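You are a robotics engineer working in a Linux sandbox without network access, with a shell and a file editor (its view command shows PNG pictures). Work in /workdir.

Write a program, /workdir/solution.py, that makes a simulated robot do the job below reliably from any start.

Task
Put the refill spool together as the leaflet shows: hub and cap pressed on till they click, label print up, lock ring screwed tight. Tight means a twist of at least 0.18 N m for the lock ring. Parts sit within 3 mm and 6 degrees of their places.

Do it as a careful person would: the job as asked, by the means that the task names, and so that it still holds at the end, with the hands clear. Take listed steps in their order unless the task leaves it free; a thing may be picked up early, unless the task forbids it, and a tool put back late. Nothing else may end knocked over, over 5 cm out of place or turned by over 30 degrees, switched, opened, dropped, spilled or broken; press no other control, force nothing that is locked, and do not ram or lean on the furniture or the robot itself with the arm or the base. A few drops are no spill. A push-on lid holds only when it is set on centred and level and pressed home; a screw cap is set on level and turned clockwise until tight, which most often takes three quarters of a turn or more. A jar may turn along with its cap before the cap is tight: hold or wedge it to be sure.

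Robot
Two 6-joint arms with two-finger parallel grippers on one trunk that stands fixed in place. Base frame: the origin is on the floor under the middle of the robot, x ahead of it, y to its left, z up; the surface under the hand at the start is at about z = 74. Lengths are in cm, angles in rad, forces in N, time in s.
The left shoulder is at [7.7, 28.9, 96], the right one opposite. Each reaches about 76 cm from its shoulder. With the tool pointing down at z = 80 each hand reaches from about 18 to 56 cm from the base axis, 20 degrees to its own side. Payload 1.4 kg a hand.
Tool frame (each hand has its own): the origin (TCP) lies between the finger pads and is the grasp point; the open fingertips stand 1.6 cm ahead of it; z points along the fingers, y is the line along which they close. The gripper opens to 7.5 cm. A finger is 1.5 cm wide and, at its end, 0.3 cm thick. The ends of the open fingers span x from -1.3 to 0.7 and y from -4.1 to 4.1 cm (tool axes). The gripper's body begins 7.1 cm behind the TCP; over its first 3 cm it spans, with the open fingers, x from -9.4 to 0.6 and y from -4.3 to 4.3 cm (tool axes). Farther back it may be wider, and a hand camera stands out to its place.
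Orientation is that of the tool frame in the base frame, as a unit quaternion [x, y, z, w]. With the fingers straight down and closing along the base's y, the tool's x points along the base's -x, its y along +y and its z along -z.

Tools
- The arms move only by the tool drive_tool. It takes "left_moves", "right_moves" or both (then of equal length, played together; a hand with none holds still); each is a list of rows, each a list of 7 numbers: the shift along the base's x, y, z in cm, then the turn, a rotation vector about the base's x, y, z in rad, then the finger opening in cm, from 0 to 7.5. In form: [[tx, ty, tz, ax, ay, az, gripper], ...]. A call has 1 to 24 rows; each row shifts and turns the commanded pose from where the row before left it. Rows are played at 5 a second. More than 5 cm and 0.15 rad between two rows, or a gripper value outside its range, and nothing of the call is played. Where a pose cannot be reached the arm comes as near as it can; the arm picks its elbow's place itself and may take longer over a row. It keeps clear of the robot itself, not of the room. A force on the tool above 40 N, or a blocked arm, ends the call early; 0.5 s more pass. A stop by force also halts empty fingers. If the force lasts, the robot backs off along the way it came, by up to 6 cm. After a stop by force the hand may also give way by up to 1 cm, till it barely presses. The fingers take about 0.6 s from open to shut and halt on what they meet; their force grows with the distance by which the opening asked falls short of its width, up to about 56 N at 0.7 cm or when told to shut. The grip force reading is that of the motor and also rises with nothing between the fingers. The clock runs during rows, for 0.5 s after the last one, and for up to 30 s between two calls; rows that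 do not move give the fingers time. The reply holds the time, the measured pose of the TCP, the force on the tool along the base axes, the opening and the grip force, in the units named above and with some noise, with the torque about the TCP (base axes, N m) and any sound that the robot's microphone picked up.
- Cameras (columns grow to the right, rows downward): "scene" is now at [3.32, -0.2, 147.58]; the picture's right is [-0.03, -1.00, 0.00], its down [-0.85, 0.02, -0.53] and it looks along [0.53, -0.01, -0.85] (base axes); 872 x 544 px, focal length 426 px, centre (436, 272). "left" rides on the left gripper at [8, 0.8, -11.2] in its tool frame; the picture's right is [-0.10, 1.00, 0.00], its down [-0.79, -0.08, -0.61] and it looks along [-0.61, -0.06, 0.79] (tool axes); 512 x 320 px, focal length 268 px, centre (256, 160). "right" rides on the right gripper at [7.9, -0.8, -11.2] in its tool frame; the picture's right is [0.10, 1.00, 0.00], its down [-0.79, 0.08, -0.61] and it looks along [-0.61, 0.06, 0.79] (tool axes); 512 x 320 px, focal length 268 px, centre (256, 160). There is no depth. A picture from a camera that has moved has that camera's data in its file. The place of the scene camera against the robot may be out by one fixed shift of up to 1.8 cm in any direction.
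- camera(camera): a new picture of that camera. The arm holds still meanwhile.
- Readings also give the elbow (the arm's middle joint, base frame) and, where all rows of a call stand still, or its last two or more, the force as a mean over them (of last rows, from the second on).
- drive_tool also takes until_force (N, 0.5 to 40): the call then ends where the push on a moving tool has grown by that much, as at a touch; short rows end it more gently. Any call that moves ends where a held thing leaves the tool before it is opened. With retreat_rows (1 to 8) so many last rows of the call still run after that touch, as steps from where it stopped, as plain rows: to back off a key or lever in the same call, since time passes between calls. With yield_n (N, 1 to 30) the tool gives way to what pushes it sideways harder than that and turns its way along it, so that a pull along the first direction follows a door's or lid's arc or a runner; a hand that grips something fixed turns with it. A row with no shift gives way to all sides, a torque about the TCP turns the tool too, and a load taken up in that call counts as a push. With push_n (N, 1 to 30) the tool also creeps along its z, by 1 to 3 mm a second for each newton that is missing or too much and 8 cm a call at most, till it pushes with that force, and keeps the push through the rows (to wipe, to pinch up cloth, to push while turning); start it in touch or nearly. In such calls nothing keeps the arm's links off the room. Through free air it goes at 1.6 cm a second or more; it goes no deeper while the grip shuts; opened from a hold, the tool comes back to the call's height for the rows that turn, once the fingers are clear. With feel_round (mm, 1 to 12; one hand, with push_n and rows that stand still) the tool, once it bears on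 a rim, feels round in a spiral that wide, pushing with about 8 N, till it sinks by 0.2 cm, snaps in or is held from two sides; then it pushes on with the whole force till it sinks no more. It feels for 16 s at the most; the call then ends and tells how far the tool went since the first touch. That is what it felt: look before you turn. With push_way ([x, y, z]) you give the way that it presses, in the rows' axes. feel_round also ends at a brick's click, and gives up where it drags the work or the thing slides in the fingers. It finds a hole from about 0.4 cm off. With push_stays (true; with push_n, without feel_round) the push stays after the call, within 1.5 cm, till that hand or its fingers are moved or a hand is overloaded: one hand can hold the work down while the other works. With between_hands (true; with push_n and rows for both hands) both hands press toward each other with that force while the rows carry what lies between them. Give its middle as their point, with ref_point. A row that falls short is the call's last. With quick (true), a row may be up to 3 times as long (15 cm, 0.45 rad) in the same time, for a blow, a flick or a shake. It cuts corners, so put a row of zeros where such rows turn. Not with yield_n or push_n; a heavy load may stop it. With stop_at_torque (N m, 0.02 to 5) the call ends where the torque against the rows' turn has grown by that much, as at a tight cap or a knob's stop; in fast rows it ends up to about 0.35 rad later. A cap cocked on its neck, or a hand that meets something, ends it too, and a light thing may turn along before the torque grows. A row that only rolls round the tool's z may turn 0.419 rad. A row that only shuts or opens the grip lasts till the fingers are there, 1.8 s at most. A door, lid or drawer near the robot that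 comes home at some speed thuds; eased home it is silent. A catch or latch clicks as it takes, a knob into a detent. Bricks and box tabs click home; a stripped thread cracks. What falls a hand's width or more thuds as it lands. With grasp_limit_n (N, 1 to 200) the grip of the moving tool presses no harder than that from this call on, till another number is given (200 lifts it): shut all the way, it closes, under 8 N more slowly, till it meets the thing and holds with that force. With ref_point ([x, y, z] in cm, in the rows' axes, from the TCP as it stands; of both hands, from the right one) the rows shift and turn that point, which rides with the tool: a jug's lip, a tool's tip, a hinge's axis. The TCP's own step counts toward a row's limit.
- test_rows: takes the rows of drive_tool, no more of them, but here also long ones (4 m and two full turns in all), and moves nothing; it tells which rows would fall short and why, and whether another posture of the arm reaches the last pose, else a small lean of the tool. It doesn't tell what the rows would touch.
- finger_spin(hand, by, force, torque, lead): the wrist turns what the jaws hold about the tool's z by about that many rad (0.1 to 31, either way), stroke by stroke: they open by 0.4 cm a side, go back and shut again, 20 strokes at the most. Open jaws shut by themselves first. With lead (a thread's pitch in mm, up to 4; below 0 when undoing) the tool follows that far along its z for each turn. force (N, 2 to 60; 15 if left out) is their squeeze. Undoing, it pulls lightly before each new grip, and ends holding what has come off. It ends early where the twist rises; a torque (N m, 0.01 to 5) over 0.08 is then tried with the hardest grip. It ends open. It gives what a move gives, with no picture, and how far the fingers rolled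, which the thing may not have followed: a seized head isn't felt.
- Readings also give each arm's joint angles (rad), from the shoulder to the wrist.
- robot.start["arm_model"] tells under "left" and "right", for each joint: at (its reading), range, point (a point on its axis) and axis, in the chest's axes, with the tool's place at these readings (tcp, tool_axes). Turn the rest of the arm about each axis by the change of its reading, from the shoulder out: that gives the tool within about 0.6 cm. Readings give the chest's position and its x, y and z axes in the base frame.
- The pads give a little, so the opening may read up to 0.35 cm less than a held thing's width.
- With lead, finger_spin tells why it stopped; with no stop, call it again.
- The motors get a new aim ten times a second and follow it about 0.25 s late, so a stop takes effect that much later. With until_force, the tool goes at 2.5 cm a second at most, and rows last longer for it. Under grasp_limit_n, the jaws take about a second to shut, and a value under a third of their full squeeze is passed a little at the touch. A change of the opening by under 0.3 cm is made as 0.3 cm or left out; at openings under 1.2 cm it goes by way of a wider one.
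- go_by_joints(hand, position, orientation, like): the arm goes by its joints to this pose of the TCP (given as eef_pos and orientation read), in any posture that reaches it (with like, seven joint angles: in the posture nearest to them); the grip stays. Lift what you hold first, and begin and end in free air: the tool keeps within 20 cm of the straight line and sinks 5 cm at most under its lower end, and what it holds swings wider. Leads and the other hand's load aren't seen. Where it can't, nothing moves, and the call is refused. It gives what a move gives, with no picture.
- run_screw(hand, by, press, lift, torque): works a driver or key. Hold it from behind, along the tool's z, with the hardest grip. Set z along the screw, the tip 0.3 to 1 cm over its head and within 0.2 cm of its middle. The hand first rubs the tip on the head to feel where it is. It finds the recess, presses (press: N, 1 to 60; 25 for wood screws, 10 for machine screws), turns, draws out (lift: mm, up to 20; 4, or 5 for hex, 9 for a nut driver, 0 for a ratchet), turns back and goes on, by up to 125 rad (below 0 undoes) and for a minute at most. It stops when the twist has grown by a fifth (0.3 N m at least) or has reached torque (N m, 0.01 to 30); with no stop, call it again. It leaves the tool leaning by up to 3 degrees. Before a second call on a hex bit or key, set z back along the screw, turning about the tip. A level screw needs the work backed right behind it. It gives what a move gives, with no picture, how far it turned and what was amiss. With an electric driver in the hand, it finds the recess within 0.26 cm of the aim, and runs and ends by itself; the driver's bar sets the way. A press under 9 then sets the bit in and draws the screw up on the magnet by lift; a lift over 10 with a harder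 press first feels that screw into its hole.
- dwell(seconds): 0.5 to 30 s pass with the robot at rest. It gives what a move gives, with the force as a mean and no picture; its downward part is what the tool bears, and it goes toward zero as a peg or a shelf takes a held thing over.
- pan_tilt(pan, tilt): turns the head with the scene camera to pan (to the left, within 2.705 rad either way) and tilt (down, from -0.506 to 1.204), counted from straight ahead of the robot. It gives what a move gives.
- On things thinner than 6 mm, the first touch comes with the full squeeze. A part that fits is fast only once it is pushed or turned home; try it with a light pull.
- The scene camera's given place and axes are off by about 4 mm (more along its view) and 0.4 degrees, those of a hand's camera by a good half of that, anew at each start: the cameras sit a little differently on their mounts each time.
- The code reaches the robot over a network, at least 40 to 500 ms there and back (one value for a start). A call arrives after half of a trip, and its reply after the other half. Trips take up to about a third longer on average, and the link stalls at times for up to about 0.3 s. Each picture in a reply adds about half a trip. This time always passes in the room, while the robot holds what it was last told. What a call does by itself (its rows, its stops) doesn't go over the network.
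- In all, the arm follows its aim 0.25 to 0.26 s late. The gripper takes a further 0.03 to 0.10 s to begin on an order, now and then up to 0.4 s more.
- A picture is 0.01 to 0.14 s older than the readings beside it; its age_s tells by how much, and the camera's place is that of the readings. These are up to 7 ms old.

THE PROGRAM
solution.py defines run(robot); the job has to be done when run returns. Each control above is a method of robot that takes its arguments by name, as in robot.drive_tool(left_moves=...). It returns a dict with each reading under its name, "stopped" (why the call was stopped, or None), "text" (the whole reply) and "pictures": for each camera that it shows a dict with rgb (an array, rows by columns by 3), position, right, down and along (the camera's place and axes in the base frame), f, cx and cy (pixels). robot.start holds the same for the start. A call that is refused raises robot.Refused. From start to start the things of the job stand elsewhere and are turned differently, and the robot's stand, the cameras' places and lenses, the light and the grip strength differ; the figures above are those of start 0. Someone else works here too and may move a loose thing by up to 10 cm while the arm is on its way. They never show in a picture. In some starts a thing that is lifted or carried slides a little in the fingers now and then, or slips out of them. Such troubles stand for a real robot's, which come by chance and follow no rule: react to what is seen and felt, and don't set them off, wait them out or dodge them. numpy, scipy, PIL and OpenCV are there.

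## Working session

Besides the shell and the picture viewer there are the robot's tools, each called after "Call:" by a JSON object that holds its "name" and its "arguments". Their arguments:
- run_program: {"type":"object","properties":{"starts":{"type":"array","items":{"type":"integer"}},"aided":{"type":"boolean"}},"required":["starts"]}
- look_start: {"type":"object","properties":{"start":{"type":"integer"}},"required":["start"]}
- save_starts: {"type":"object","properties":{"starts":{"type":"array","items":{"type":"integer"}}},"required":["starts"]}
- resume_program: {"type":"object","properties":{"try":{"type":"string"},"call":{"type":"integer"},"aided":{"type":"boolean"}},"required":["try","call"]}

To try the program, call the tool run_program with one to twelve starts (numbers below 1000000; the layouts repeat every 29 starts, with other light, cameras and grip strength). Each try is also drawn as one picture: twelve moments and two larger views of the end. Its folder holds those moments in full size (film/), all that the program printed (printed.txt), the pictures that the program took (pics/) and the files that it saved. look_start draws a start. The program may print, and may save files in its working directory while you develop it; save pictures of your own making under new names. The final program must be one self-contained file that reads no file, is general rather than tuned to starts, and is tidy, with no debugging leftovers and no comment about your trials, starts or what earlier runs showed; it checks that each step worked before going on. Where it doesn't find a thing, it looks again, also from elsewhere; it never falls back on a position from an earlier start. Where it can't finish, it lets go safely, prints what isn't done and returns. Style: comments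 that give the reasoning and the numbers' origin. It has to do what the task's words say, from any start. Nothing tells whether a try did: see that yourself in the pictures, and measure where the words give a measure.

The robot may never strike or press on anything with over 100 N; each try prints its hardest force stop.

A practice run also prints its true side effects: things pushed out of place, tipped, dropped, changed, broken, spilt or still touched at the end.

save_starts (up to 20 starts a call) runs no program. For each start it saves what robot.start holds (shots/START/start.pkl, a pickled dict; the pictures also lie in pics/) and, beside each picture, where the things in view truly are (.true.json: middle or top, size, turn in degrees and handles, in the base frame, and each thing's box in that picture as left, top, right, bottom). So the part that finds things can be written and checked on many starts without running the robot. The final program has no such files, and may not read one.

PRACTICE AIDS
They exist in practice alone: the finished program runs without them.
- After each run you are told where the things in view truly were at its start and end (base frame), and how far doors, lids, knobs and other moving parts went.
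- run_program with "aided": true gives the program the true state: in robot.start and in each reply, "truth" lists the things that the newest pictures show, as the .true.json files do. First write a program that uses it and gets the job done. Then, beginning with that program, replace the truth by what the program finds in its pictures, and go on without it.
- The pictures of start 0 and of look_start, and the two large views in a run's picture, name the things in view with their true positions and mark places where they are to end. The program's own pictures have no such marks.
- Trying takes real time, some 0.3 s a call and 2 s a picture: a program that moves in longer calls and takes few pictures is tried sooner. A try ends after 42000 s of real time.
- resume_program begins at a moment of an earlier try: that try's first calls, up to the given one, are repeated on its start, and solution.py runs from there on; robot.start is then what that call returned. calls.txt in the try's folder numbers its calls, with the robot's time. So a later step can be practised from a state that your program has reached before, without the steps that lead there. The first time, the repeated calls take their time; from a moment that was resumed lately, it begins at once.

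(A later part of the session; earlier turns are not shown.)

```bash
cd /workdir && cat src/00_head.py src/10_geom.py src/20_parts.py
```

```text
"""Puts the refill spool together in the leaflet's order: lower flange, hub,
refill, upper flange, label ring, lock ring, desiccant cartridge, cap.

The scene camera tells roughly where the parts are. As the arms' readings are
millimetres and degrees off, every grasp and every fit is aimed by a hand
camera, which sees the load and the spool in one picture. Each step is checked
(by sight, by the click, by touch or by the twist) and tried again if need be.

Lengths are in cm, angles in rad and forces in N, in the robot's base frame.
"""
import re
from collections import namedtuple
from contextlib import suppress
from functools import partial
from itertools import product

import cv2
import numpy as np
from scipy.spatial.transform import Rotation

UP = np.array([0., 0., 1.])
TABLE = 74.         # the height of its top


def unit(v):
    v = np.asarray(v, float)
    return v / np.maximum(np.linalg.norm(v, axis=-1, keepdims=True), 1e-9)


def turn(rotvec):
    return Rotation.from_rotvec(np.array(rotvec, float)).as_matrix()


def rotvec(R):
    return Rotation.from_matrix(R).as_rotvec()


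def swing(a, b):
    """The smallest rotation that takes direction a to direction b."""
    a, b = unit(a), unit(b)
    axis = np.cross(a, b)
    return turn(unit(axis) * np.arctan2(np.linalg.norm(axis), a @ b))


def angle(a, b):
    return float(np.arccos(np.clip(unit(a) @ unit(b), -1, 1)))


def wrap(a, period=2 * np.pi):
    return (a + period / 2) % period - period / 2


def heading(a):
    return np.array([np.cos(a), np.sin(a), 0.])


class Pose:
    """A rigid placement; A @ B chains two of them, A(points) places points."""

    def __init__(self, p=(0, 0, 0), R=None):
        self.p = np.array(p, float)
        self.R = np.eye(3) if R is None else np.array(R, float)

    def __matmul__(self, other):
        return Pose(self(other.p), self.R @ other.R)

    def __call__(self, points):
        return np.asarray(points, float) @ self.R.T + self.p

    @property
    def inv(self):
        return Pose(-self.p @ self.R, self.R.T)

    @property
    def axis(self):
        return self.R[:, 2]

    @property
    def spin(self):
        return float(np.arctan2(self.R[1, 0], self.R[0, 0]))

    def moved(self, shift):
        return Pose(self.p + shift, self.R)

    def raised(self, height):
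        return self.moved(self.axis * height)

    def spun(self, a):
        return Pose(self.p, self.R @ turn(UP * a))


def between(a, b, share):
    return Pose(a.p + share * (b.p - a.p), turn(share * rotvec(b.R @ a.R.T)) @ a.R)


def polar(r, a, z):
    r, a, z = np.broadcast_arrays(r, a, z)
    return np.stack([r * np.cos(a), r * np.sin(a), z], -1).astype(float)


def dot(a, b):
    return (a * b).sum(-1)


# ---------------------------------------------------------------------------
# The parts. All are round: each is its half section, (radius, height) in cm,
# measured from close pictures of the hand cameras.
# ---------------------------------------------------------------------------

# A flange has six windows, one every 60 degrees: radius, half angle (rad).
WINDOW = np.array([(4.0, .27), (4.35, .384), (5.4, .384), (5.8, .302)])
SECTOR = np.pi / 3


def in_window(points):
    r = np.hypot(points[..., 0], points[..., 1])
    a = abs(wrap(np.arctan2(points[..., 1], points[..., 0]), SECTOR))
    return a < np.interp(r, *WINDOW.T, left=-1, right=-1)


class Part:
    """A solid of revolution; its frame is at the middle of its underside."""

    def __init__(self, name, colour, section, creases=(), windows=False):
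        self.name, self.colour = name, colour
        self.section = np.array(section, float)     # counter-clockwise
        self.creases = creases    # corners that also show by their shading
        self.windows = windows
        self.radius, self.height = self.section.max(0)
        self.faces = list(zip(self.section, np.roll(self.section, -1, 0)))
        self.normals = np.array([unit([b[1] - a[1], a[0] - b[0]])
                                 for a, b in self.faces])

    def extent(self, pose):
        """The heights of its lowest and its highest point."""
        sin, cos = np.hypot(*pose.axis[:2]), pose.axis[2]
        z = pose.p[2] + self.section @ [[-sin, sin], [cos, cos]]
        return z.min(), z.max()

    def hides(self, points, eye):
        """Which points have this solid between them and the eye."""
        d = eye - points
        first = .06 / np.linalg.norm(d, axis=1)
        hit = np.zeros(len(points), bool)
        for (r0, z0), (r1, z1) in self.faces:
            if z0 == z1:
                t = (z0 - points[:, 2]) / np.where(d[:, 2] == 0, 1e-9, d[:, 2])
                q = points + t[:, None] * d
                r = np.hypot(q[:, 0], q[:, 1])
                on = (t > first) & (t < 1) & ((r - r0) * (r - r1) <= 0)
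                hit |= on & ~in_window(q) if self.windows else on
            elif r0 or r1:
                slope = (r1 - r0) / (z1 - z0)
                r, dr = r0 + slope * (points[:, 2] - z0), slope * d[:, 2]
                a = dot(d[:, :2], d[:, :2]) - dr ** 2 + 1e-9
                b = dot(points[:, :2], d[:, :2]) - r * dr
                disc = b ** 2 - a * (dot(points[:, :2], points[:, :2]) - r ** 2)
                for sign in (-1, 1):
                    t = (sign * np.sqrt(abs(disc)) - b) / a
                    z = points[:, 2] + t * d[:, 2]
                    hit |= ((disc > 0) & (t > first) & (t < 1)
                            & ((z - z0) * (z - z1) <= 0))
        return hit

    def edges(self, eye, windows=True):
        """Points of the edges seen from the eye: place, tangent, outward."""
        found = []
        for k, (r, z) in enumerate(self.section):
            n0, n1 = self.normals[k - 1], self.normals[k]
            if r == 0 or n0[0] * n1[1] - n0[1] * n1[0] < -.01:
                continue
            a = np.linspace(0, 2 * np.pi, int(np.clip(20 * r, 56, 120)), endpoint=False)
            at, n0, n1 = polar(r, a, z), polar(n0[0], a, n0[1]), polar(n1[0], a, n1[1])
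            front0, front1 = dot(eye - at, n0) > 0, dot(eye - at, n1) > 0
            keep = (front0 != front1) | (front0 & (k in self.creases))
            found.append((at[keep], polar(1, a + np.pi / 2, 0)[keep], unit(n0 + n1)[keep]))
        far, bearing = np.hypot(eye[0], eye[1]), np.arctan2(eye[1], eye[0])
        for (r0, z0), (r1, z1) in self.faces:
            if r0 == r1 and z1 - z0 > .5 and far > 1.05 * r0:
                z = np.arange(z0 + .1, z1 - .05, .2)
                for a in bearing + np.array([-1, 1]) * np.arccos(r0 / far):
                    found.append((polar(r0, a, z), np.tile(UP, (len(z), 1)), polar(1, a, 0 * z)))
        if self.windows and windows:
            found += self.window_edges(eye)
        at, along, out = (np.concatenate(x) for x in zip(*found))
        seen = ~self.hides(at + .03 * out, eye)
        return at[seen], along[seen], out[seen]

    @staticmethod
    def window_edges(eye):
        """A wall that faces the eye ends at the plate's underside."""
        corners = np.r_[WINDOW * [1, -1], WINDOW[::-1]]
        found = []
        for a, b in zip(corners, np.roll(corners, -1, 0)):
            n = int(np.linalg.norm(polar(*a, 0) - polar(*b, 0)) / .35)
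            q = a + (np.arange(n)[:, None] + .5) / n * (b - a)
            q = np.concatenate([q + [0, k * SECTOR] for k in range(6)])
            at = polar(*q.T, 0)
            along = unit(polar(*(q + .01 * (b - a)).T, 0) - at)
            out = np.cross(UP, along)
            front = dot(eye - at, out) > 0
            at[:, 2] = np.where(front, 0, PLATE)
            found.append((at, along, unit(out + np.where(front, -1, 1)[:, None] * UP)))
        return found

    def surface(self, eye):
        """Points spread over the faces seen from the eye."""
        a = np.arange(10) * np.pi / 5
        found = []
        for (p0, p1), n in zip(self.faces, self.normals):
            count = int(np.ceil(np.linalg.norm(p1 - p0) / 1.5 - .17))
            for k in range(count):
                r, z = p0 + (p1 - p0) * (k + .5) / count
                if not (self.windows and WINDOW[0, 0] - .3 < r < WINDOW[-1, 0] + .3):
                    at, out = polar(r, a + k, z), polar(n[0], a + k, n[1])
                    found.append((at + .02 * out)[dot(unit(eye - at), out) > .15])
        at = np.concatenate(found)
        return at[~self.hides(at, eye)]


PLATE = .4                  # thickness of a flange
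LOWER = Part("lower flange", "dark", [
    (0, 0), (7, 0), (7, PLATE), (1.92, PLATE), (1.92, 1.02), (1.72, 1.2),
    (1.6, 1.2), (1.6, PLATE), (0, PLATE)], windows=True)
HUB = Part("hub", "grey", [
    (2.0, 0), (2.5, 0), (2.5, 3.42), (2.3, 3.6), (1.97, 3.6), (1.97, 5.48), (1.82, 5.6),
    (1.54, 5.6), (1.54, .85), (2.0, .85)], creases=(7,))
REFILL = Part("refill", "orange", [
    (2.58, 0), (6.0, 0), (6.2, .2), (6.2, 3.38), (6.0, 3.6), (2.89, 3.6), (2.58, 3.6)],
    creases=(5, 6))
UPPER = Part("upper flange", "dark", [
    (2.1, 0), (7, 0), (7, PLATE), (2.1, PLATE)], windows=True)
LABEL = Part("label ring", "white", [(2.09, 0), (4.2, 0), (4.2, .2), (2.09, .2)])
RING = Part("lock ring", "blue", [
    (2.2, 0), (2.75, 0), (2.75, 1.4), (2.07, 1.4), (2.07, .13)], creases=(2, 3))
CARTRIDGE = Part("desiccant cartridge", "yellow", [
    (0, 0), (1.31, 0), (1.46, .15), (1.46, 4.65), (1.31, 4.8), (0, 4.8)])
CAP = Part("cap", "red", [
    (0, 0), (1.36, 0), (1.53, .17), (1.53, .58), (1.88, .58), (1.88, 1.59), (1.69, 1.8), (0, 1.8)],
    creases=(1, 4, 5, 6))
PARTS = (LOWER, HUB, REFILL, UPPER, LABEL, RING, CARTRIDGE, CAP)   # the leaflet's order
```

```bash
cd /workdir && sed -n 1,420p src/50_job.py
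```

```text
# ---------------------------------------------------------------------------
# The job.
# ---------------------------------------------------------------------------

STAND = 2.2         # the flange tray's stands, the highest thing of the trays
HIGH = 88.          # the TCP of an empty hand passes over everything so high
SEEN = .45          # the least score that counts as a sighting
TILTS = -.63, .7    # leaning farther, the gripper's body or camera nears the table

# How each part is held: how far off its axis, its width there, the height of
# the fingertips over its underside, the opening beforehand, the squeeze (N),
# and whether the fingertips feel their way down to what lies under them.
Hold = namedtuple("Hold", "offset width tip opening squeeze feel")
HOLDS = {
    LOWER: Hold(0, 3.86, PLATE, 6., 200, True),
    HUB: Hold(0, 5., 1.8, 7.5, 200, False),
    REFILL: Hold(4.3, 3.75, 2.4, 5.5, 200, False),
    UPPER: Hold(4.55, 4.9, 0, 6.1, 200, True),
    LABEL: Hold(3.15, 2.1, 0, 3.3, 20, True),
    RING: Hold(0, 5.48, .8, 6.8, 200, False),
    CARTRIDGE: Hold(0, 2.9, 3.5, 5., 20, False),
    CAP: Hold(0, 3.76, 1.1, 6., 200, False)}

# The height of each part's underside in the finished spool.
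SEATS = {LOWER: 0, HUB: .4, REFILL: .4, UPPER: 4.2, LABEL: 4.6, RING: 4.8, CARTRIDGE: .4, CAP: 5.4}

# To what height over its seat a part is lowered, and how far above that it may
# stop and yet be on. Refill and cartridge are let go before a finger meets the
# hub, the ring's thread takes 0.9 cm over its seat, and the snap fits 0.2 cm.
STOPS = {HUB: (0, .6), REFILL: (2.4, .6), RING: (.75, .45), CARTRIDGE: (2.4, 1.2), CAP: (.2, .45)}

PITCH = .3          # of the ring's thread: 0.9 cm in three turns
TWIST = .35         # N m; twice the 0.18 asked, as the reading has the joints' friction in it
TRIES = 8           # of each step, before the job is given up

# The table within reach is mapped in cells, at half a tray's height.
CELL = .5
MAP = np.dstack(np.broadcast_arrays(
    *np.meshgrid(np.arange(20, 74, CELL), np.arange(-62, 62, CELL)), TABLE + .6))


def grasp(part, pose, yaw, tilt, side):
    """The tool's pose that takes the part, closing square to its axis."""
    hold, R = HOLDS[part], tool_axes(yaw, tilt)
    R = swing(R[:, 1], R[:, 1] - pose.axis * (R[:, 1] @ pose.axis)) @ R
    if tumbled(pose):       # the fingertips reach past its axis
        nib = pose.raised(hold.tip).p + .7 * R[:, 2]
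    else:                   # a finger's end is 1.1 cm wide, so one corner may hang lower
        nib = pose.raised(hold.tip + .55 * abs(R[:, 0] @ pose.axis)).p + side * hold.offset * R[:, 1]
    return Pose(nib - R @ NIB, R)


def table_map(view, colour):
    """Which places of the table have the colour."""
    found = (sample(view.coloured(colour), view.project(MAP)) > .5).astype(np.uint8)
    return cv2.morphologyEx(found, cv2.MORPH_CLOSE, np.ones((3, 3)))


def level(pose):
    return Pose(pose.p, swing(pose.axis, UP) @ pose.R)


def apart(a, b):
    return float(np.linalg.norm((a.p - b.p)[:2]))


def tumbled(pose):
    return pose.axis[2] < .5


def upended(part, pose):
    return pose @ Pose(UP * part.height, turn([np.pi, 0, 0]))


def resting(part, place, R):
    """The part, turned as R, with its middle over the place and its lowest point on it."""
    pose = Pose(place - R[:, 2] * [1, 1, 0] * part.height / 2, R)
    return pose.moved(UP * (place[2] - part.extent(pose)[0]))


def postures(part):
    """How a part may lie, and by how much it may lean from that: upright,
    propped on something, on its side, upside down."""
    ways = np.pi / 2 + np.arange(12) * np.pi / 6
    found = [(0, 0), *product((.3, .65), ways[::2])]
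    if part is CARTRIDGE:       # its two ends are alike
        found += product([np.pi / 2], ways[:6])
    elif part.radius < 3:
        found += [*product([np.pi / 2], ways), (np.pi, 0)]
    return [(np.eye(3), .01)] + [(turn(np.cross(UP, heading(way)) * lean), .15) for lean, way in found]


def likelier(old, new):
    """The better sighting. To lean a part needs a prop, so that takes a clear lead."""
    def merit(seen):
        return seen.score - .06 * (.15 < abs(seen.pose.axis[2]) < .998)
    return new if merit(new) > merit(old) + .02 else old


class Job:
    def __init__(self, robot):
        self.robot, self.ear = robot, Ear()
        self.arms = [Arm(robot, side, self.ear) for side in ("left", "right")]
        self.arm = self.arms[0]         # the one at work; the other is parked
        self.where = {}                 # each part's pose as last seen
        self.fitted = []                # the parts of the spool so far
        self.strayed = set()            # parts that may lie anyhow, after a mishap
        self.unconfirmed = {}           # sightings that no hand camera has borne out
        self.held = None                # the part in the hand
        self.in_hand = Pose()           # its pose in the tool frame
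        self.width = 0.                 # the opening as the fingers shut on it
        self.threaded = False           # whether the ring has been turned on the hub
        self.tried = []                 # (part, yaw) of the grasps so far
        self.table = None               # the scene camera's latest view
        self.rims = np.zeros((0, 2))    # points along the trays' rims

    # -- Finding things ------------------------------------------------------

    def park(self, arm):
        """Off to its side, where it hides nothing from the scene camera."""
        side = np.sign(arm.base[1])
        spot = Pose([25, 50 * side, 98], tool_axes(.8 * side))
        if arm.miss(spot)[0] > 4:
            arm.travel(spot, HIGH + 5)

    def use(self, arm):
        if arm is not self.arm:
            self.park(self.arm)
            self.arm = arm

    def plausible(self, view, part, pose, on_spool=False):
        """Rules out what is easily taken for the part."""
        middle = pose.raised(part.height / 2)

        def clear_of(other, distance):
            return other not in self.where or apart(middle, self.where[other]) > distance
        if view is self.table:
            if sample(view.free, view.project(middle.p[None, None])) < .5:
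                return False
            # From afar the flanges and the label can pass for the grey hub.
            if part is HUB:
                others = (UPPER, LABEL) if on_spool else (UPPER, LABEL, LOWER)
                return all(clear_of(other, other.radius + 1) for other in others)
        if part in self.fitted:
            return part is not LOWER or clear_of(UPPER, 3.5)
        # Edge on, a flat part passes for a tray's rim.
        if part.radius > 3 * part.height and not view.faces(pose, 1.1):
            return False
        if part is UPPER and LOWER in self.where:
            return clear_of(LOWER, 3.5) or pose.p[2] > TABLE + 3
        # Only the lower flange is closed in the middle.
        dark = view.share(view.coloured("dark"), pose(polar(.8, np.arange(8.), PLATE))[None])[0]
        return not part.windows or (dark > .5) == (part is LOWER)

    def seek(self, view, part, centre, reach):
        """Search for a loose part as it is laid out, then as it may have fallen."""
        # Table and tray floors are 0.4 cm apart, which one search covers.
        floors = [(np.r_[centre[:2], TABLE + height], reach, False) for height in (.2, STAND)]
        floors = floors[::-1] if part in (UPPER, LABEL) else floors
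        if self.fitted:
            floors.append((self.where[self.widest].raised(self.widest.height).p, 7, True))
        best = Sighting(Pose(centre), 0.)
        for (R, lean), (place, far, on_spool) in product(postures(part), floors):
            accept = partial(self.plausible, view, part, on_spool=on_spool)
            best = likelier(best, view.search(part, resting(part, place, R), far,
                                              [1, 1, .3, lean, lean, .3], accept, lean > .1))
            if best.score > (.55 if part not in self.strayed else .8 if part.radius > 3 else .95):
                break
            self.strayed.add(part)
        # The cartridge is easier to stand up by the end that is nearer to the robot.
        if part is CARTRIDGE and tumbled(best.pose) and best.pose.axis[0] > 0:
            return Sighting(upended(part, best.pose), best.score)
        return best

    def survey(self, parts):
        """Find the spool, the trays and these parts roughly, by the scene camera."""
        for arm in self.arms:
            self.park(arm)
        picture = self.robot.camera(camera="scene")["pictures"]["scene"]
        view = self.table = View(picture, camera_pose(picture))
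        view.mask_leaflet()
        # A part that has fallen on the spool may hide it; the hand cameras look again.
        if self.fitted:
            with suppress(Setback):
                self.spot_spool(view)
        for part in parts:
            self.where.pop(part, None)
            seen = self.seek(view, part, MAP.mean((0, 1)), (26, 60))
            log('survey', part, seen)
            # A sighting that has led nowhere once is not followed again.
            doubted = self.unconfirmed.get(part) if part in self.strayed else None
            if seen.score > SEEN and not (doubted and apart(seen.pose, doubted) < 2):
                self.where[part] = self.unconfirmed[part] = seen.pose
        trays, _ = cv2.findContours(table_map(view, "green"), cv2.RETR_EXTERNAL,
                                    cv2.CHAIN_APPROX_NONE)
        edges = np.zeros(MAP.shape[:2], np.uint8)
        cv2.polylines(edges, [np.int32(cv2.boxPoints(cv2.minAreaRect(tray)).round())
                              for tray in trays if cv2.contourArea(tray) > 600], True, 1)
        self.rims = MAP[edges > 0][:, :2]

    def hunt(self, part):
        """Search the table with the hand cameras for what the scene camera misses."""
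        for arm, bearing, far in product(self.arms, (-.9, -.3, .3, .9), (22, 38)):
            self.use(arm)
            over = np.r_[(arm.base + far * heading(bearing))[:2], HIGH + 4]
            arm.travel(Pose(over, tool_axes(bearing, .2)), HIGH)
            seen = self.seek(self.view(), part, over + 9 * heading(bearing), 15)
            log('hunt', part, seen)
            if seen.score > .65:
                self.where[part] = seen.pose
                return
        raise Setback(f"the {part.name} is nowhere to be seen")

    def view(self, part=None):
        """A hand picture, with the load and the parts near this one as what may hide."""
        view = self.arm.view()
        view.solids = [(other, pose) for other, pose in self.where.items()
                       if part and other is not self.held and apart(pose, self.where[part]) < 16]
        if self.held:
            self.check_load(view)
            view.solids.append((self.held, self.arm.tool @ self.in_hand))
        return view

    def spot(self, view, part, close=False):
        """Find a part near where it was; tells how far it has moved."""
        before, loose = self.where[part], part not in self.fitted
        # The cap is small enough to lean on a tray's rim.
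        lean = .15 if loose and (part is CAP or angle(before.axis, UP) > .06) else .01
        spread = [1, 1, .4, lean, lean, .3]
        seen = view.refine(part, before, spread) if close else Sighting(before, 0.)
        # The two arms may differ by 1.5 cm as to the height of the same thing.
        reaches = (2, 12, 30) if view is self.table else (2, 12)
        for reach, higher in product(reaches, (0,) if loose else (0, 1, -1)):
            if seen.score < .7:
                accept = partial(self.plausible, view, part) if reach > 2 else None
                seen = better(seen, view.search(part, before.moved(UP * higher), reach, spread, accept))
        # After a mishap even a fair match may be the wrong posture, unless a
        # nearer look has told that already.
        doubt = .95 if part in self.unconfirmed else .8 if close else .6
        if loose and seen.score < (doubt if part in self.strayed else .6):
            self.strayed.add(part)
            seen = likelier(seen, self.seek(view, part, before.p, 12))
            if part is RING and seen.pose.axis @ before.axis < 0:       # its two ends look alike
                seen = Sighting(upended(part, seen.pose), seen.score)
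        log('spot', part, seen)
        if seen.score < SEEN:
            raise Setback(f"the {part.name} is not in sight")
        self.unconfirmed.pop(part, None)
        if part is LOWER and seen.score > .8 and lean < .1 and view is not self.table:
            self.arm.learn_level(seen.pose.axis)
        self.where[part] = seen.pose if angle(seen.pose.axis, UP) > .06 else level(seen.pose)
        return apart(seen.pose, before)

    def calibrate(self, arm):
        """Learn how the hand is turned, from the lower flange seen from two places."""
        self.use(arm)
        expected, last = np.r_[self.where[LOWER].p[:2], TABLE], None
        for side in (-1, 1, -1, 1):
            yaw = arm.bearing(self.where[LOWER].p)
            R = tool_axes(yaw, .35)
            offset = 5 * side * R[:, 1] - 9 * heading(yaw) + UP * 12
            arm.travel(arm.in_reach(Pose(self.where[LOWER].p + offset, R)), HIGH)
            seen = arm.view().search(LOWER, self.where[LOWER], 13, [1, 1, .8, .06, .06, .3])
            log('calib', LOWER, seen)
            if seen.score < .6:
                continue
            own = arm.tool.inv @ seen.pose
            arm.learn_level(seen.pose.axis)
            self.where[LOWER] = level(arm.tool @ own)
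            if last:
                q, read, before = last
                levers = arm.skew(q) @ read.R @ before.p, arm.tool.R @ own.p
                gap = arm.read.p + levers[1] - read.p - levers[0]
                if np.linalg.norm(gap[:2]) < 1.5:       # else it was moved meanwhile
                    arm.learn_heading(q, levers[0], arm.q, levers[1], gap)
                    gap = expected - (arm.tool @ own).p
                    arm.shift = arm.shift + (gap if np.linalg.norm(gap) < 3.5 else UP * gap[2])
                    self.where[LOWER] = level(arm.tool @ own)
                    log('zeros', np.degrees(rotvec(arm.skew(arm.q))), arm.shift)
                    return
            last = arm.q, arm.read, own
        raise Setback(f"the {arm.side} hand's camera does not find the lower flange")

    @property
    def widest(self):
        """The topmost wide part of the spool."""
        return [part for part in self.fitted if part.radius > 6][-1]

    def shift_spool(self, shift, but=None):
        for part in self.fitted:
            if part is not but:
                self.where[part] = self.where[part].moved(shift)

    def spot_spool(self, view, close=False):
        """Find the spool by its widest part, then by its hub's neck."""
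        widest = self.widest
        before = self.where[widest]
        view.built_in = self.fitted
        view.riders = [(part, self.where[part].p[2] - before.p[2]) for part in self.fitted
                       if SEATS[part] + part.height > SEATS[widest] + widest.height]
        moved = self.spot(view, widest, close)
        view.riders = []
        self.shift_spool(self.where[widest].p - before.p, but=widest)
        view.solids += [(part, self.where[part]) for part in self.fitted]
        if widest is not LOWER and CAP not in self.fitted and view is not self.table:
            # The wide parts have little more than a millimetre of play on the hub.
            middle = Pose(np.r_[self.where[widest].p[:2], self.where[HUB].p[2]])
            seen = view.refine(HUB, middle, [.15, .15, .03, .002, .002, .01], (4, 2.5, 2))
            log('neck', HUB, seen)
            trusted = seen.score > .6 and apart(seen.pose, middle) < .3
            self.where[HUB] = middle.moved((seen.pose.p - middle.p) * [1, 1, 0] * trusted)
        return moved

    def spot_through(self, view):
        """A wide load hides all of the spool but the neck, seen through its hole."""
        view.built_in = self.fitted
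        view.solids += [(part, self.where[part]) for part in self.fitted]
        spread = [.4, .4, .15, .002, .002, .01]
        shifts = np.array([(x, y, 0) for x, y in product(np.arange(-.6, .61, .1), repeat=2)])
        seen = better(view.refine(HUB, self.where[HUB], spread),
                      view.refine(HUB, view.likeliest(HUB, [self.where[HUB]], shifts), spread))
        log('through', HUB, seen, seen.pose.p - self.where[HUB].p)
        if seen.score > SEEN:
            self.shift_spool(seen.pose.p - self.where[HUB].p)

    def seat(self, part):
        """The middle of the part's underside once it is fitted."""
        guide = HUB if HUB in self.fitted else LOWER
        return self.where[guide].p + UP * (SEATS[part] - SEATS[guide])

    @property
    def slipped(self):
        return self.arm.opening < self.width - .6

    def check_load(self, view):
        """See that the part is still in the hand, and how it sits there."""
        part, tool = self.held, self.arm.tool
        if self.slipped:
            raise Setback(f"the {part.name} has slipped out of the fingers")

        def end_on(pose):       # seen so, the cartridge does not show how it leans
            return part is CARTRIDGE and view.faces(pose, .33)
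        if end_on(tool @ self.in_hand):
            return
        spread = [.3, .3, .3, .04, .04, .04]
        seen = view.refine(part, tool @ self.in_hand, spread)
        if seen.score < .8:
            # It can only have slid along the pads, or turned between them.
            turned = [tool @ Pose(NIB, turn([0, a, 0])) @ self.in_hand.moved(-NIB)
                      for a in np.arange(-.5, .51, .1)]
            slides = np.array(list(product(np.arange(-1.2, 1.21, .2), repeat=2))) @ tool.R.T[::2]
            other = view.refine(part, view.likeliest(part, turned, slides), spread)
            seen = seen if end_on(other.pose) else better(seen, other, .05)
        log('load', part, seen, (tool.inv @ seen.pose).p - self.in_hand.p)
        if seen.score > SEEN:
            # Sightings are averaged, unless the part has slid.
            now = tool.inv @ seen.pose
            slid = (np.linalg.norm(now.p - self.in_hand.p) > .4
                    or angle(now.axis, self.in_hand.axis) > .05)
            self.in_hand = now if slid else between(self.in_hand, now, .6)

    # -- Planning ------------------------------------------------------------

    def headroom(self, points, skip=(), margin=.8):
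        """How far the points clear the tops of the parts under them."""
        room = 9.
        for part, pose in self.where.items():
            over = np.linalg.norm((points - pose.p)[:, :2], axis=1) < part.radius + margin
            if part not in skip and over.any():
                room = min(room, points[over, 2].min() - part.extent(pose)[1])
        return room

    def falls_short(self, arm):
        """An arm this far from the spool can only hand a part on."""
        return bool(self.fitted) and arm.span(self.where[LOWER]) > 50

    def nearer_arm(self, pose):
        return min(self.arms, key=lambda arm: arm.span(pose))

    def choose_grasp(self, part):
        """The arm, yaw, tilt and side that take the part most nearly upright, or None."""
        pose, hold, options = self.where[part], HOLDS[part], []
        # The last 5 cm of the reach take a lean that brings the camera near the table.
        tilts = [*np.linspace(*TILTS, 20), *(() if tumbled(pose) else (.77, .84, .91))]
        for arm in self.arms:
            bearing = arm.bearing(pose.p)
            yaws = bearing + np.arange(-1.75, 1.8, .25)
            for yaw, side in product(yaws, (-1, 1)[:1 + (hold.offset > 0)]):
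                askew = abs(heading(yaw + np.pi / 2) @ pose.axis)
                if tumbled(pose) and askew > .2:
                    continue
                upright = grasp(part, pose, yaw, 0, side)
                cost = (.04 * abs(yaw - bearing) + .002 * arm.span(pose)
                        + .015 * angle(upright.R[:, 1], arm.tool.R[:, 1])
                        + self.falls_short(arm) + askew
                        + sum(.15 for p, y in self.tried if p is part and abs(wrap(yaw - y)) < .6))
                # Fingers that reach low keep away from the trays' rims.
                tips = upright(NIB + np.outer([-.5, -.35, .35, .5], [0, hold.opening, 0]))
                if tips[0, 2] < TABLE + 1.6 and len(self.rims):
                    gap = np.linalg.norm(tips[:, None, :2] - self.rims, axis=-1).min()
                    cost += .3 * max(2.5 - gap, 0)
                square = np.arctan2(-pose.axis @ heading(yaw), pose.axis[2])
                options += [(cost + abs(wrap(tilt - square)), arm, yaw, tilt, side)
                            for tilt in tilts]
        # What the part itself rests on, or sits in, is no obstacle.
        skip = [part] + [other for other in self.fitted if apart(pose, self.where[other]) < 1.5
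                         or other.extent(self.where[other])[1] < part.extent(pose)[0] + .5]
        # A touch would lever the spool's loose parts up, so it is given a wide berth if it can be.
        loose = [other for other in self.where if other not in self.fitted]
        options.sort(key=lambda option: option[0])
        for berth, (_, arm, *way) in product((2.5, .8), options):
            tool = grasp(part, pose, *way)
            points = tool(hand_points(hold.opening))
            if (min(self.headroom(points, skip), self.headroom(points, skip + loose, berth)) > .3
                    and arm.joints_for(tool.moved(UP * 3)) is not None
                    and arm.joints_for(tool) is not None):
                return arm, *way
        return None
```

```bash
cd /workdir && sed -n 420,600p src/50_job.py
```

```text
        return None

    def safe_height(self, goal):
        """The lowest height of the TCP at which hand and load pass to the goal."""
        start, part = self.arm.tool, self.held
        points = hand_points(self.arm.opening)
        if part:
            rim = polar(np.array([[.5], [1]]) * part.radius, np.arange(24) * np.pi / 12, 0)
            points = np.r_[points, self.in_hand(rim.reshape(-1, 3))]
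        room = 9.
        for share in np.linspace(0, 1, 15):
            tool = between(start, goal, share)
            placed = Pose(np.r_[tool.p[:2], TABLE], tool.R)(points)
            room = min(room, self.headroom(placed, [part], 2.), placed[:, 2].min() - TABLE - STAND)
        return TABLE - room + 2

    @property
    def slant(self):
        """How far the hand has to lean for its load to be upright."""
        return np.arctan2(-self.in_hand.axis[0], -self.in_hand.axis[2])

    def righted(self):
        """The load turned upright. Where the hand cannot lean so far, it is turned
        to within 0.35 rad of that, from where it settles, or else on its side."""
        slant = self.slant
        if abs(slant) < TILTS[1] + .05:
            return level(self.arm.tool @ self.in_hand)
        while abs(slant) > 1:
            slant -= np.copysign(np.pi / 2, slant)
        return Pose(R=tool_axes(0, np.clip(slant, *TILTS))) @ self.in_hand

    def choose_set_down(self, place, rise, skip=(), spin=None):
        """A pose of the load at the place to which the arm can lower it, or None."""
        arm, now, options = self.arm, self.righted(), []
        points = hand_points(arm.opening + 1)
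        turns = (np.arange(-np.pi, np.pi, .15) if spin is None
                 else spin - now.spin + np.arange(6) * SECTOR)
        for a in turns:
            pose = resting(self.held, place, turn(UP * a) @ now.R)
            tool = pose @ self.in_hand.inv
            q = arm.joints_for(tool, 1.5)
            if (q is not None and arm.joints_for(tool.moved(UP * rise)) is not None
                    and self.headroom(tool(points), [self.held, *skip]) > 1):
                strain = abs(q[5]) + .5 * abs(q[5] - arm.q[5]) + abs(q[4] - np.pi / 2)
                if tumbled(pose):       # with its top toward the arm it can be stood up
                    strain += 6 * pose.axis @ heading(arm.bearing(place))
                options.append((strain, pose))
        return min(options, key=lambda option: option[0], default=(0, None))[1]

    def free_sites(self, part):
        """Places of bare table, the best first: within the upright reach (43 cm) of
        the arms that need it, and so far from the trunk that a hand can turn and lean."""
        def distance(point):
            return np.linalg.norm((MAP - point)[..., :2], axis=-1)
        free = table_map(self.table, "wood")
        for other in sorted(self.where, key=lambda other: other is not part):
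            free[distance(self.where[other].p) < other.radius + 1] = other is part
        room = cv2.distanceTransform(np.pad(free, 1), cv2.DIST_L2, 5)[1:-1, 1:-1] * CELL - part.radius
        both = part is LOWER or self.falls_short(self.arm)
        far = np.max([distance(arm.base) for arm in self.arms if both or arm is self.arm], 0)
        merit = (np.minimum(room, 3) + .3 * np.minimum(room, 13 - part.radius)
                 - .5 * np.maximum(far - 43, 0) - np.maximum(33 - MAP[..., 0], 0)
                 - .1 * np.maximum(abs(MAP[..., 1]) - 25, 0))
        merit[room < .5] = -99
        while merit.max() > -20:
            site = np.r_[MAP.reshape(-1, 3)[merit.argmax(), :2], TABLE]
            yield site
            merit[distance(site) < 4] = -99

    # -- Taking and leaving --------------------------------------------------

    def approach(self, part):
        """Bring the open hand just over the part; tells the pose that takes it."""
        hold = HOLDS[part]
        for aside in (0, .5, -.5, 1, -1):
            before, way = self.where[part], self.choose_grasp(part)
            # Where there seems to be no way, a nearer look may show one.
            arm = self.nearer_arm(before)
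            arm, yaw, tilt, side = way or (arm, arm.bearing(before.p) + aside, .35, 1)
            self.use(arm)
            sight = grasp(part, before if way else Pose(before.p), yaw, np.clip(tilt, 0, .35), side)
            arm.travel(arm.in_reach(sight.moved(UP * 8 - 2.5 * heading(yaw))), HIGH)
            moved = self.spot(self.view(part), part)
            if not way or moved > 3 or angle(self.where[part].axis, before.axis) > .25:
                continue
            tool = grasp(part, self.where[part], yaw, tilt, side)
            if arm.joints_for(tool, 0) is None:
                continue
            # A last look from just over it, as it may have been moved meanwhile.
            over = part.extent(self.where[part])[1] - tool(NIB)[2] + .55 * abs(tool.R[2, 0]) + 1.3
            before, arm.grip = self.where[part], hold.opening
            arm.move(arm.in_reach(tool.moved(UP * (over + .7))), step=2)
            arm.settle(arm.in_reach(tool.moved(UP * over)))
            if (self.spot(self.view(part), part, close=True) < .8
                    and angle(self.where[part].axis, before.axis) < .25):
                tool = grasp(part, self.where[part], yaw, tilt, side)
                arm.line_up(tool.moved(UP * (over - .8)), .15)
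                self.tried.append((part, yaw))
                log('grasp', [yaw, tilt, side])
                return tool
        raise Setback(f"the {part.name} cannot be taken where it lies")

    def pick(self, part):
        if part not in self.where:
            self.hunt(part)
        self.take(part, self.approach(part))

    def take(self, part, goal, anyhow=False):
        """Come down to the goal, shut on the part and lift it."""
        arm, hold = self.arm, HOLDS[part]
        if arm.descend(goal, .7) > (.7 if tumbled(self.where[part]) else .35):
            raise Setback(f"the fingers were stopped above the {part.name}")
        if hold.feel:
            arm.descend(goal.moved(-UP * 1.2), .3, 3.5)
        log('state', arm.tool.p - goal.p)
        # Shut gently first, so that the part slides to the middle unjammed.
        arm.set_grip(0, grasp_limit_n=7)
        arm.set_grip(0, grasp_limit_n=hold.squeeze)
        log('shut')
        if arm.opening < 1 or abs(arm.opening - hold.width + .1) > .4 and not anyhow:
            raise Setback(f"the fingers missed the {part.name}")
        self.held, self.width, self.in_hand = part, arm.opening, arm.tool.inv @ self.where[part]
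        self.in_hand.p[1] = np.sign(self.in_hand.p[1]) * hold.offset
        arm.rise(arm.tool.p[2] + 2.5, 1.)
        self.view()

    def fetch(self, part):
        """Take a part so that it can be fitted. If it has fallen over, if only the
        far arm reaches it, if a finger would meet the neck before a flat part is over
        it, or if the camera sees the cartridge end on, it is first set down better."""
        least = -.1 if part is CARTRIDGE else -TILTS[1] - .05
        for _ in range(4):
            self.pick(part)
            deep = part in (UPPER, LABEL) and self.in_hand.inv(NIB)[2] < -.6
            if least < self.slant < TILTS[1] + .05 and not self.falls_short(self.arm) and not deep:
                return
            log('aside', self.slant, deep)
            self.put_aside()
        raise Setback(f"there is no good hold on the {part.name}")

    def release(self, wider):
        """Open the fingers by so much and lift them clear."""
        arm, part = self.arm, self.held
        arm.ease()
        pose = arm.tool @ self.in_hand
        self.where[part] = pose if tumbled(pose) else level(pose)
        arm.set_grip(max(self.width, HOLDS[part].width) + wider)
        self.held = None
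        arm.rise(arm.tool.p[2] + 3.5, 1.)
        arm.grip = 7.5

    def put_aside(self):
        """Set the load down on a free place of the table."""
        arm, part = self.arm, self.held
        poses = (self.choose_set_down(site, 4) for site in self.free_sites(part))
        pose = next(filter(None, poses), None)
        if not pose:
            raise Setback(f"there is no free place for the {part.name}")
        goal = pose @ self.in_hand.inv
        arm.travel(goal.moved(UP * 2.5), self.safe_height(goal), 2.5)
        self.view()
        arm.descend(goal.moved(-UP * 1.5))
        self.release(1.)
        self.spot(self.view(part), part, close=True)
```

```bash
cd /workdir && cat src/60_steps.py
```

```text
    # -- Putting parts on the spool ------------------------------------------

    def over_spool(self, R, height, aside=0.):
        """The tool's pose that holds the load, turned as R, over the spool's
        axis; height is its underside's over its seat."""
        tool = Pose(self.seat(self.held) + UP * height, R) @ self.in_hand.inv
        return tool.moved(aside * np.sign(self.in_hand.p[1]) * unit(tool.R[:, 1] * [1, 1, 0]))

    def top(self):
        return max(self.where[part].p[2] + part.height for part in self.fitted)

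    def take_aim(self):
        """See load and spool in one picture, so that the camera's errors cancel.
        Tells whether the spool is about where it was."""
        view = self.view()
        if self.held.radius > 4:
            self.spot_through(view)
            return True
        return self.spot_spool(view, close=True) < .5

    def bring_over(self, part, spin=None):
        """Carry the load over the spool; tells how it is turned, and the height
        over its seat at which it meets the spool's top."""
        arm = self.arm
        top = max(SEATS[p] + p.height for p in self.fitted) - SEATS[part]
        for _ in range(4):
            pose = self.choose_set_down(self.seat(part), top + 3, self.fitted, spin)
            if not pose:
                raise Setback(f"this hold on the {part.name} does not reach the spool")
            # A wide load hides the spool, so that is seen from beside it first.
            sight = self.over_spool(pose.R, top + 3, (part.radius + 3) * (part.radius > 4))
            sight = arm.in_reach(sight)
            arm.travel(sight, self.safe_height(sight), 2.5)
            if self.spot_spool(self.view()) > 3:
                continue
            arm.settle(self.over_spool(pose.R, top + 1.5))
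            if self.take_aim():
                return pose.R, top
        raise Setback("the spool does not stay in its place")

    def slide_on(self, part):
        """Lower the load on to the spool as far as the fingers go with it."""
        arm, (stop, slack) = self.arm, STOPS[part]
        R, top = self.bring_over(part)
        if part is RING:
            # The thread draws the ring straight as it takes; against a hard
            # grip that jerk would pop the hub off.
            arm.set_grip(0, grasp_limit_n=8)
        # The refill passes the neck freely and is aimed over the hub's shoulder.
        hover = top + (-1.2 if part is REFILL else .5)
        # The chamfers catch about 2.5 mm. After a miss it looks again, and
        # then tries round about, in case the camera errs.
        for aside in np.array([(0, 0, 0), (0, 0, 0), (.2, 0, 0), (-.1, .17, 0), (-.1, -.17, 0)]):
            arm.line_up(self.over_spool(R, top + .7), .15, self.in_hand.p)
            arm.descend(self.over_spool(R, hover + .2), point=self.in_hand.p)
            self.take_aim()
            arm.line_up(self.over_spool(R, hover).moved(aside), .08, self.in_hand.p)
            log('aim', part)
            left = arm.descend(self.over_spool(R, stop).moved(aside), point=self.in_hand.p)
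            log('state', left)
            if left < slack:
                return
            arm.ease()
            arm.rise(self.over_spool(R, hover + 1).p[2], 1.)
        raise Setback(f"the {part.name} does not slide on")

    def hook(self, part):
        """A finger is in the hole of a flat part, so it cannot be threaded on
        level: its far side is dipped over the hub's neck, then it is let go."""
        arm = self.arm
        R, top = self.bring_over(part, self.where[LOWER].spin if part is UPPER else None)
        away = np.sign(self.in_hand.p[1]) * unit(self.over_spool(R, 0).R[:, 1] * [1, 1, 0])
        lean = .16
        R = turn(np.cross(UP, away) * lean) @ R
        low = top + .15 - 2.1 * lean        # the hole's near edge stays over the neck
        arm.settle(self.over_spool(R, low + 1.4, .2))
        self.take_aim()
        point = self.in_hand.p
        arm.line_up(self.over_spool(R, low + .6, .2), point=point)
        log('aim', part)
        left = arm.descend(self.over_spool(R, low, .2), .4, 3, point)
        log('state', left)
        # Drawn back till the hole's far edge lies against the neck.
        for _ in range(3):
            if (self.over_spool(R, low, -.2)(point) - arm.tool(point)) @ away < -.1:
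                arm.nudge(self.over_spool(R, low, -.2), 0, point)
        self.release(.6)

    def press(self):
        """Push harder and harder till the snap fit is heard to take."""
        arm = self.arm
        for force in (10, 20, 30):
            if self.ear.owed:
                arm.push(force)
                log('press')
        # The last newtons under the arm's own stop at 40 N.
        for _ in range(4):
            if self.ear.owed and arm.force[2] < 35 and not arm.reply["stopped"]:
                arm.drive([np.r_[-UP * .2, 0, 0, 0]] * 3 + [np.zeros(6)] * 3)
                log('press')
        arm.ease()

    def put_on(self, part):
        if part in (UPPER, LABEL):
            return self.hook(part)
        self.slide_on(part)
        if part is HUB:
            self.press()
        elif part is RING:
            self.arm.push(6)
            log('state')
        self.release(.4 if part is REFILL else 1.5)

    def sits(self, view, part, place):
        """Whether the picture shows the part at that place on the spool."""
        if part in (CARTRIDGE, CAP):
            # Their edges are not told from those around them. They only have to
            # fill the hub's mouth, as the fingertips have the last word.
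            top = place(polar(.8, np.arange(12) * np.pi / 6, part.height))
            log('cover', view.share(view.coloured(part.colour), top[None])[0])
            return view.share(view.coloured(part.colour), top[None])[0] > .7
        seen = view.refine(part, place, [.4, .4, .4, .08, .08, .1])
        log('inspect', part, seen, seen.pose.p - place.p)
        # The task's 3 mm and 6 degrees; one camera tells a height less well.
        return (seen.score > .6 and apart(seen.pose, place) < .3
                and abs(seen.pose.p[2] - place.p[2]) < .4 and angle(seen.pose.axis, UP) < .1
                and (part not in (REFILL, UPPER) or view.score(HUB, self.where[HUB]) > SEEN)
                and (part is not LABEL or view.shows_print(seen.pose)))

    def inspect(self, part):
        """Look at the spool from above. If the part sits on it, it counts as fitted."""
        arm, before = self.arm, (list(self.fitted), dict(self.where))
        R = tool_axes(arm.bearing(self.seat(part)))
        over = np.r_[self.seat(part)[:2], self.where[LOWER].p[2] + 13] + 2 * R[:, 0]
        arm.grip = 7.5
        arm.travel(arm.in_reach(Pose(over, R)), over[2] - 2)
        view = self.view()
        gaps = (.9, 0) if part is RING else (0,)        # it is not screwed down yet
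        self.where[part] = Pose(self.seat(part) + UP * gaps[0]).spun(self.where[part].spin)
        self.fitted.append(part)
        try:
            self.spot_spool(view)
            seated = any(self.sits(view, part, Pose(self.seat(part) + UP * gap, self.where[part].R))
                         for gap in gaps)
            seated = seated and (part is not CARTRIDGE or self.tamp())
        except Setback:
            seated = False
        if seated:
            self.unconfirmed.pop(part, None)
        else:
            self.fitted, self.where = before
        return seated

    def tamp(self):
        """The cartridge may hang askew in the bore, so shut fingertips follow it
        down. Tells whether they get as far as its top should be."""
        arm = self.arm
        R = tool_axes(arm.bearing(self.seat(CARTRIDGE)))
        goal = Pose(self.seat(CARTRIDGE) + UP * CARTRIDGE.height - R @ NIB, R)
        arm.set_grip(0, grasp_limit_n=20)
        arm.line_up(goal.moved(UP * 5), .2)
        left = arm.descend(goal, .8)
        log('state', left)
        # A straight push only wedges it harder; stirring its top rights it.
        stir = np.diff(polar(np.r_[0, [.8] * 11, 0], np.arange(13) * .6, 0), axis=0)
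        for force in (12, 20, 28, 28):
            if .4 < left < 3.3:     # higher up it is not in the bore, but lies on the ring
                arm.push(force, np.c_[stir, 0 * stir])
                left = (arm.tool(NIB) - goal(NIB))[2]
                log('state', left)
        arm.ease()
        arm.rise(goal.p[2] + 6, 1.5)
        arm.grip = 7.5
        return left <= .4

    def take_off(self, part):
        """Take a part by its place in the spool and set it down on the table. A hub
        or cap that sat cocked, and would have jammed under a push, rights itself there."""
        arm = self.arm

        def goal(height):
            return grasp(part, Pose(self.seat(part) + UP * height), arm.bearing(self.seat(part)), 0, 0)
        arm.travel(arm.in_reach(goal(part.height + 2)), goal(part.height + 2).p[2])
        self.spot_spool(self.view())
        arm.line_up(goal(part.height), .15)
        self.where[part] = Pose(self.seat(part))
        self.fitted.remove(part)
        self.take(part, goal(0), anyhow=True)
        self.put_aside()

    def press_home(self, yaw):
        """Press with the fingertips on the top of the hub, ring or cap."""
        arm = self.arm
        part, opening = next((part, opening) for part, opening in ((CAP, 0), (RING, 4.4), (HUB, 3.2))
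                             if part in self.fitted)
        R = tool_axes(yaw)

        def goal(height):
            return Pose(self.where[part].raised(part.height + height).p - R @ NIB, R)
        arm.travel(arm.in_reach(goal(4)), goal(4).p[2])
        self.spot_spool(self.view())
        arm.set_grip(opening, grasp_limit_n=200)
        arm.move(goal(1.5), step=2)
        arm.line_up(goal(.6))
        arm.descend(goal(-.7))
        self.press()
        arm.rise(goal(3).p[2], 1.)
        arm.grip = 7.5

    # -- The lock ring -------------------------------------------------------

    def see_ring(self, yaw):
        """Come down over the ring on the hub; tells how far it is over its seat."""
        arm = self.arm
        if self.ear.owed:      # a hub that has popped would turn with the ring
            self.press_home(yaw)
        for _ in range(3):
            goal = grasp(RING, self.where[RING], yaw, 0, 0).moved(UP * 2.5)
            arm.grip = 7.5
            arm.travel(goal, self.safe_height(goal) if apart(arm.tool, goal) > 3 else goal.p[2])
            arm.settle(goal.moved(-UP * .6))
            view = self.view()
            if self.spot_spool(view, close=True) < 1.5:
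                break
        seat = self.seat(RING)
        seen = max((view.refine(RING, Pose(seat + UP * gap), [.15, .15, .3, .02, .02, .1])
                    for gap in (0, .45, .9)), key=lambda seen: seen.score)
        log('ring', RING, seen, seen.pose.p - seat)
        if seen.score < .6:
            raise Setback("the lock ring is not in sight on the hub")
        gap = np.clip(seen.pose.p[2] - seat[2], 0, 1)
        self.where[RING] = Pose(np.r_[seen.pose.p[:2], seat[2] + gap])
        return gap

    def turn_ring(self, yaw, by, firmly=False):
        """One stroke clockwise; tells whether the twist ended it."""
        arm = self.arm
        goal = grasp(RING, self.where[RING], yaw, 0, 0)
        arm.line_up(goal.moved(UP), .15)
        if arm.descend(goal, .6) > .35:
            raise Setback("the fingers were stopped above the lock ring")
        # A light grip cannot pry the hub off.
        arm.set_grip(0, grasp_limit_n=12)
        if abs(arm.opening - HOLDS[RING].width) > .4:
            raise Setback("the fingers missed the lock ring")
        self.threaded = True
        if firmly:
            arm.set_grip(0, grasp_limit_n=200)
            arm.push(8, np.zeros((4, 6)))
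            stopped = arm.push(8, arm.roll(by, .08), stop_at_torque=TWIST)
        else:
            stopped = arm.push(8, arm.roll(by, .13), stop_at_torque=.1)
        log('state', by)
        arm.ease()
        arm.set_grip(7.5)
        arm.rise(arm.tool.p[2] + 2.5, 1.)
        return "torque" in str(stopped)

    def ring_stroke(self):
        """The hand's yaws at the start and at the end of its longest stroke."""
        arm, ring = self.arm, self.where[RING]
        yaws = [yaw for yaw in arm.bearing(ring.p) + np.arange(-2.1, 2.11, .1)
                if arm.joints_for(grasp(RING, ring, yaw, 0, 0).moved(UP * 2.5)) is not None]
        if len(yaws) < 8:
            raise Setback("the spool is too far off to turn its ring")
        return yaws[-2], yaws[1]

    def right_ring(self):
        """Upside down, as it may land after a fall, the ring slips past the thread's
        start. Then it is taken off, turned over and put on again."""
        for _ in range(3):
            self.take_up_spool()
            if self.threaded or self.see_ring(self.ring_stroke()[0]) > .35:
                return
            self.take_off(RING)
            self.where[RING] = upended(RING, self.where[RING])
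            self.mount(RING)
        raise Setback("the lock ring does not take the thread")

    def run_ring_down(self):
        """Long strokes of one hand, for as long as they get the ring down."""
        gaps = [9, 9]
        for _ in range(12):
            start, end = self.ring_stroke()
            gaps.append(self.see_ring(start))
            if gaps[-1] < .06 or gaps[-1] > gaps[-3] - .1:
                break
            # No farther than to its seat, past which the spool would wander.
            by = min(start - end, 2 * np.pi * gaps[-1] / PITCH)
            stopped = self.turn_ring(start, by)
            if gaps[-1] < .3 and (stopped or by < start - end):
                break

    def ledge(self, arm, yaw):
        """The pose in which shut fingers, leaning in from the arm's side, rest
        on the lower flange where it stands out from under the refill."""
        out = heading(yaw + np.copysign(np.pi / 2, arm.base[1]))
        R = turn(np.cross(UP, out) * .7) @ tool_axes(yaw)
        return Pose(self.where[LOWER].p + out * 6.35 + UP * (PLATE + .12) - R @ NIB, R)

    def hold_down(self, arm):
        """Pin the spool to the table; tells the hand's yaw."""
        for yaw in (0, .3, -.3, .6, -.6):
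            pose = self.ledge(arm, yaw)
            if (self.headroom(pose(hand_points(2)), self.fitted, 2.) > 1
                    and arm.joints_for(pose) is not None
                    and arm.joints_for(pose.raised(-8).moved(UP * 2), 0) is not None):
                break
        else:
            raise Setback("there is no room to hold the spool")
        self.use(arm)
        arm.grip = 7.5
        arm.travel(self.ledge(arm, yaw).raised(-8).moved(UP * 2), HIGH)
        self.spot_spool(self.view())
        arm.set_grip(0, grasp_limit_n=20)
        arm.settle(self.ledge(arm, yaw).raised(-3).moved(UP * .7))
        self.spot_spool(self.view(), close=True)
        pose = self.ledge(arm, yaw)
        arm.settle(pose.moved(UP * 1.3))
        arm.line_up(pose.moved(UP * .6))
        arm.descend(pose.moved(-UP * .6), .4, 3)
        log('state', arm.tool.p - pose.p)
        # The soft wrist gives inward under the load, so the push aims outward.
        arm.push(15, way=-UP - .45 * pose.axis * [1, 1, 0], push_stays=True)
        log('state', arm.tool.p - pose.p)
        return yaw

    def tighten(self):
        """The spool slips on the table at about the twist that is asked for,
        so the other hand holds it for the last part of a turn."""
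        arm = self.arm
        other = self.arms[arm is self.arms[0]]
        try:
            yaw = self.hold_down(other) + .3
            self.arm = arm
            for _ in range(12):
                down = self.see_ring(yaw) < .25
                if self.turn_ring(yaw, .64, down) and down and not self.ear.owed:
                    return
            raise Setback("the lock ring does not get tight")
        finally:
            self.arm = arm
            if other.tool.p[2] < HIGH:
                other.drive(np.zeros((1, 6)))
                other.ease()
                other.move(other.tool.raised(-7).moved(UP), step=1.5)
                other.grip = 7.5
            self.park(other)

    # -- The leaflet's steps -------------------------------------------------

    def prepare(self):
        self.survey(PARTS)
        if LOWER not in self.where:
            self.hunt(LOWER)
        for arm in self.arms[::-1]:
            self.calibrate(arm)

    def mount(self, part):
        self.fetch(part)
        self.put_on(part)
        if not self.inspect(part):
            raise Setback(f"the {part.name} has not come to sit on its place")

    def fit(self, part):
        """One step of the leaflet, taken up at whatever stage it was left."""
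        if part is LOWER:
            # The spool is built where both hands reach it upright.
            self.pick(LOWER)
            self.put_aside()
            self.fitted = [LOWER]
            return
        # After a mishap the part may have fallen into its place.
        if (part not in self.fitted and part in self.where
                and apart(self.where[part], self.where[LOWER]) < 3):
            self.take_up_spool()
            if self.inspect(part) and part is CAP:
                self.take_off(part)
        if part not in self.fitted:
            self.mount(part)
        if part is RING:
            self.right_ring()
            self.run_ring_down()
            self.tighten()
        if self.ear.owed:
            self.take_up_spool()
            self.press_home(self.arm.bearing(self.seat(part)))
        if self.ear.owed:
            if part in (HUB, CAP):
                self.take_off(part)
            raise Setback(f"the {'cap' if part is CAP else 'hub'} does not click")

    def take_up_spool(self):
        """Work on the spool needs an upright hand, and room to turn it."""
        if self.arm.span(self.where[LOWER]) > 42:
            self.use(self.nearer_arm(self.where[LOWER]))

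    def free_hand(self):
        """Put down what the hand still holds, and lift it clear."""
        arm = self.arm
        arm.drive(np.zeros((3, 6)))
        arm.ease()
        if self.held and not self.slipped:
            arm.rise(self.safe_height(arm.tool), 1.)
            self.put_aside()
        self.held = None
        arm.set_grip(arm.opening + 1)
        arm.rise(HIGH)
        arm.grip = 7.5

    def persist(self, step, *parts):
        """Take a step; after a setback, look the table over and try again."""
        for tries_left in range(TRIES - 1, -1, -1):
            try:
                if tries_left < TRIES - 1:
                    self.free_hand()
                    loose = [part for part in parts if part not in self.fitted]
                    self.strayed.update(loose)
                    self.survey(loose)
                return step(*parts)
            except (Setback, self.robot.Refused) as setback:
                log('SETBACK', setback)
                if not tries_left:
                    raise Setback(setback) from None
                print(f"Trying again: {setback}.")

    def withdraw(self):
        """End with both hands empty and clear of the work."""
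        for move in (self.free_hand, self.let_go, *(partial(self.park, arm) for arm in self.arms)):
            try:
                move()
            except (Setback, self.robot.Refused) as setback:
                print(f"While withdrawing: {setback}.")

    def let_go(self):
        """The last resort for a load with no free place: down where it is."""
        if self.held:
            self.arm.descend(Pose(np.r_[self.arm.tool.p[:2], TABLE], self.arm.tool.R), 1.)
            self.release(1.)


def run(robot):
    job, done = Job(robot), []
    try:
        job.persist(job.prepare)
        for part in PARTS:
            job.ear.owed += part in (HUB, CAP)
            job.persist(job.fit, part)
            done.append(part)
        print("The spool is put together.")
    except Setback as setback:
        left = ", ".join(part.name for part in PARTS if part not in done)
        print(f"Not done: {left}; {setback}.")
    finally:
        job.withdraw()
```

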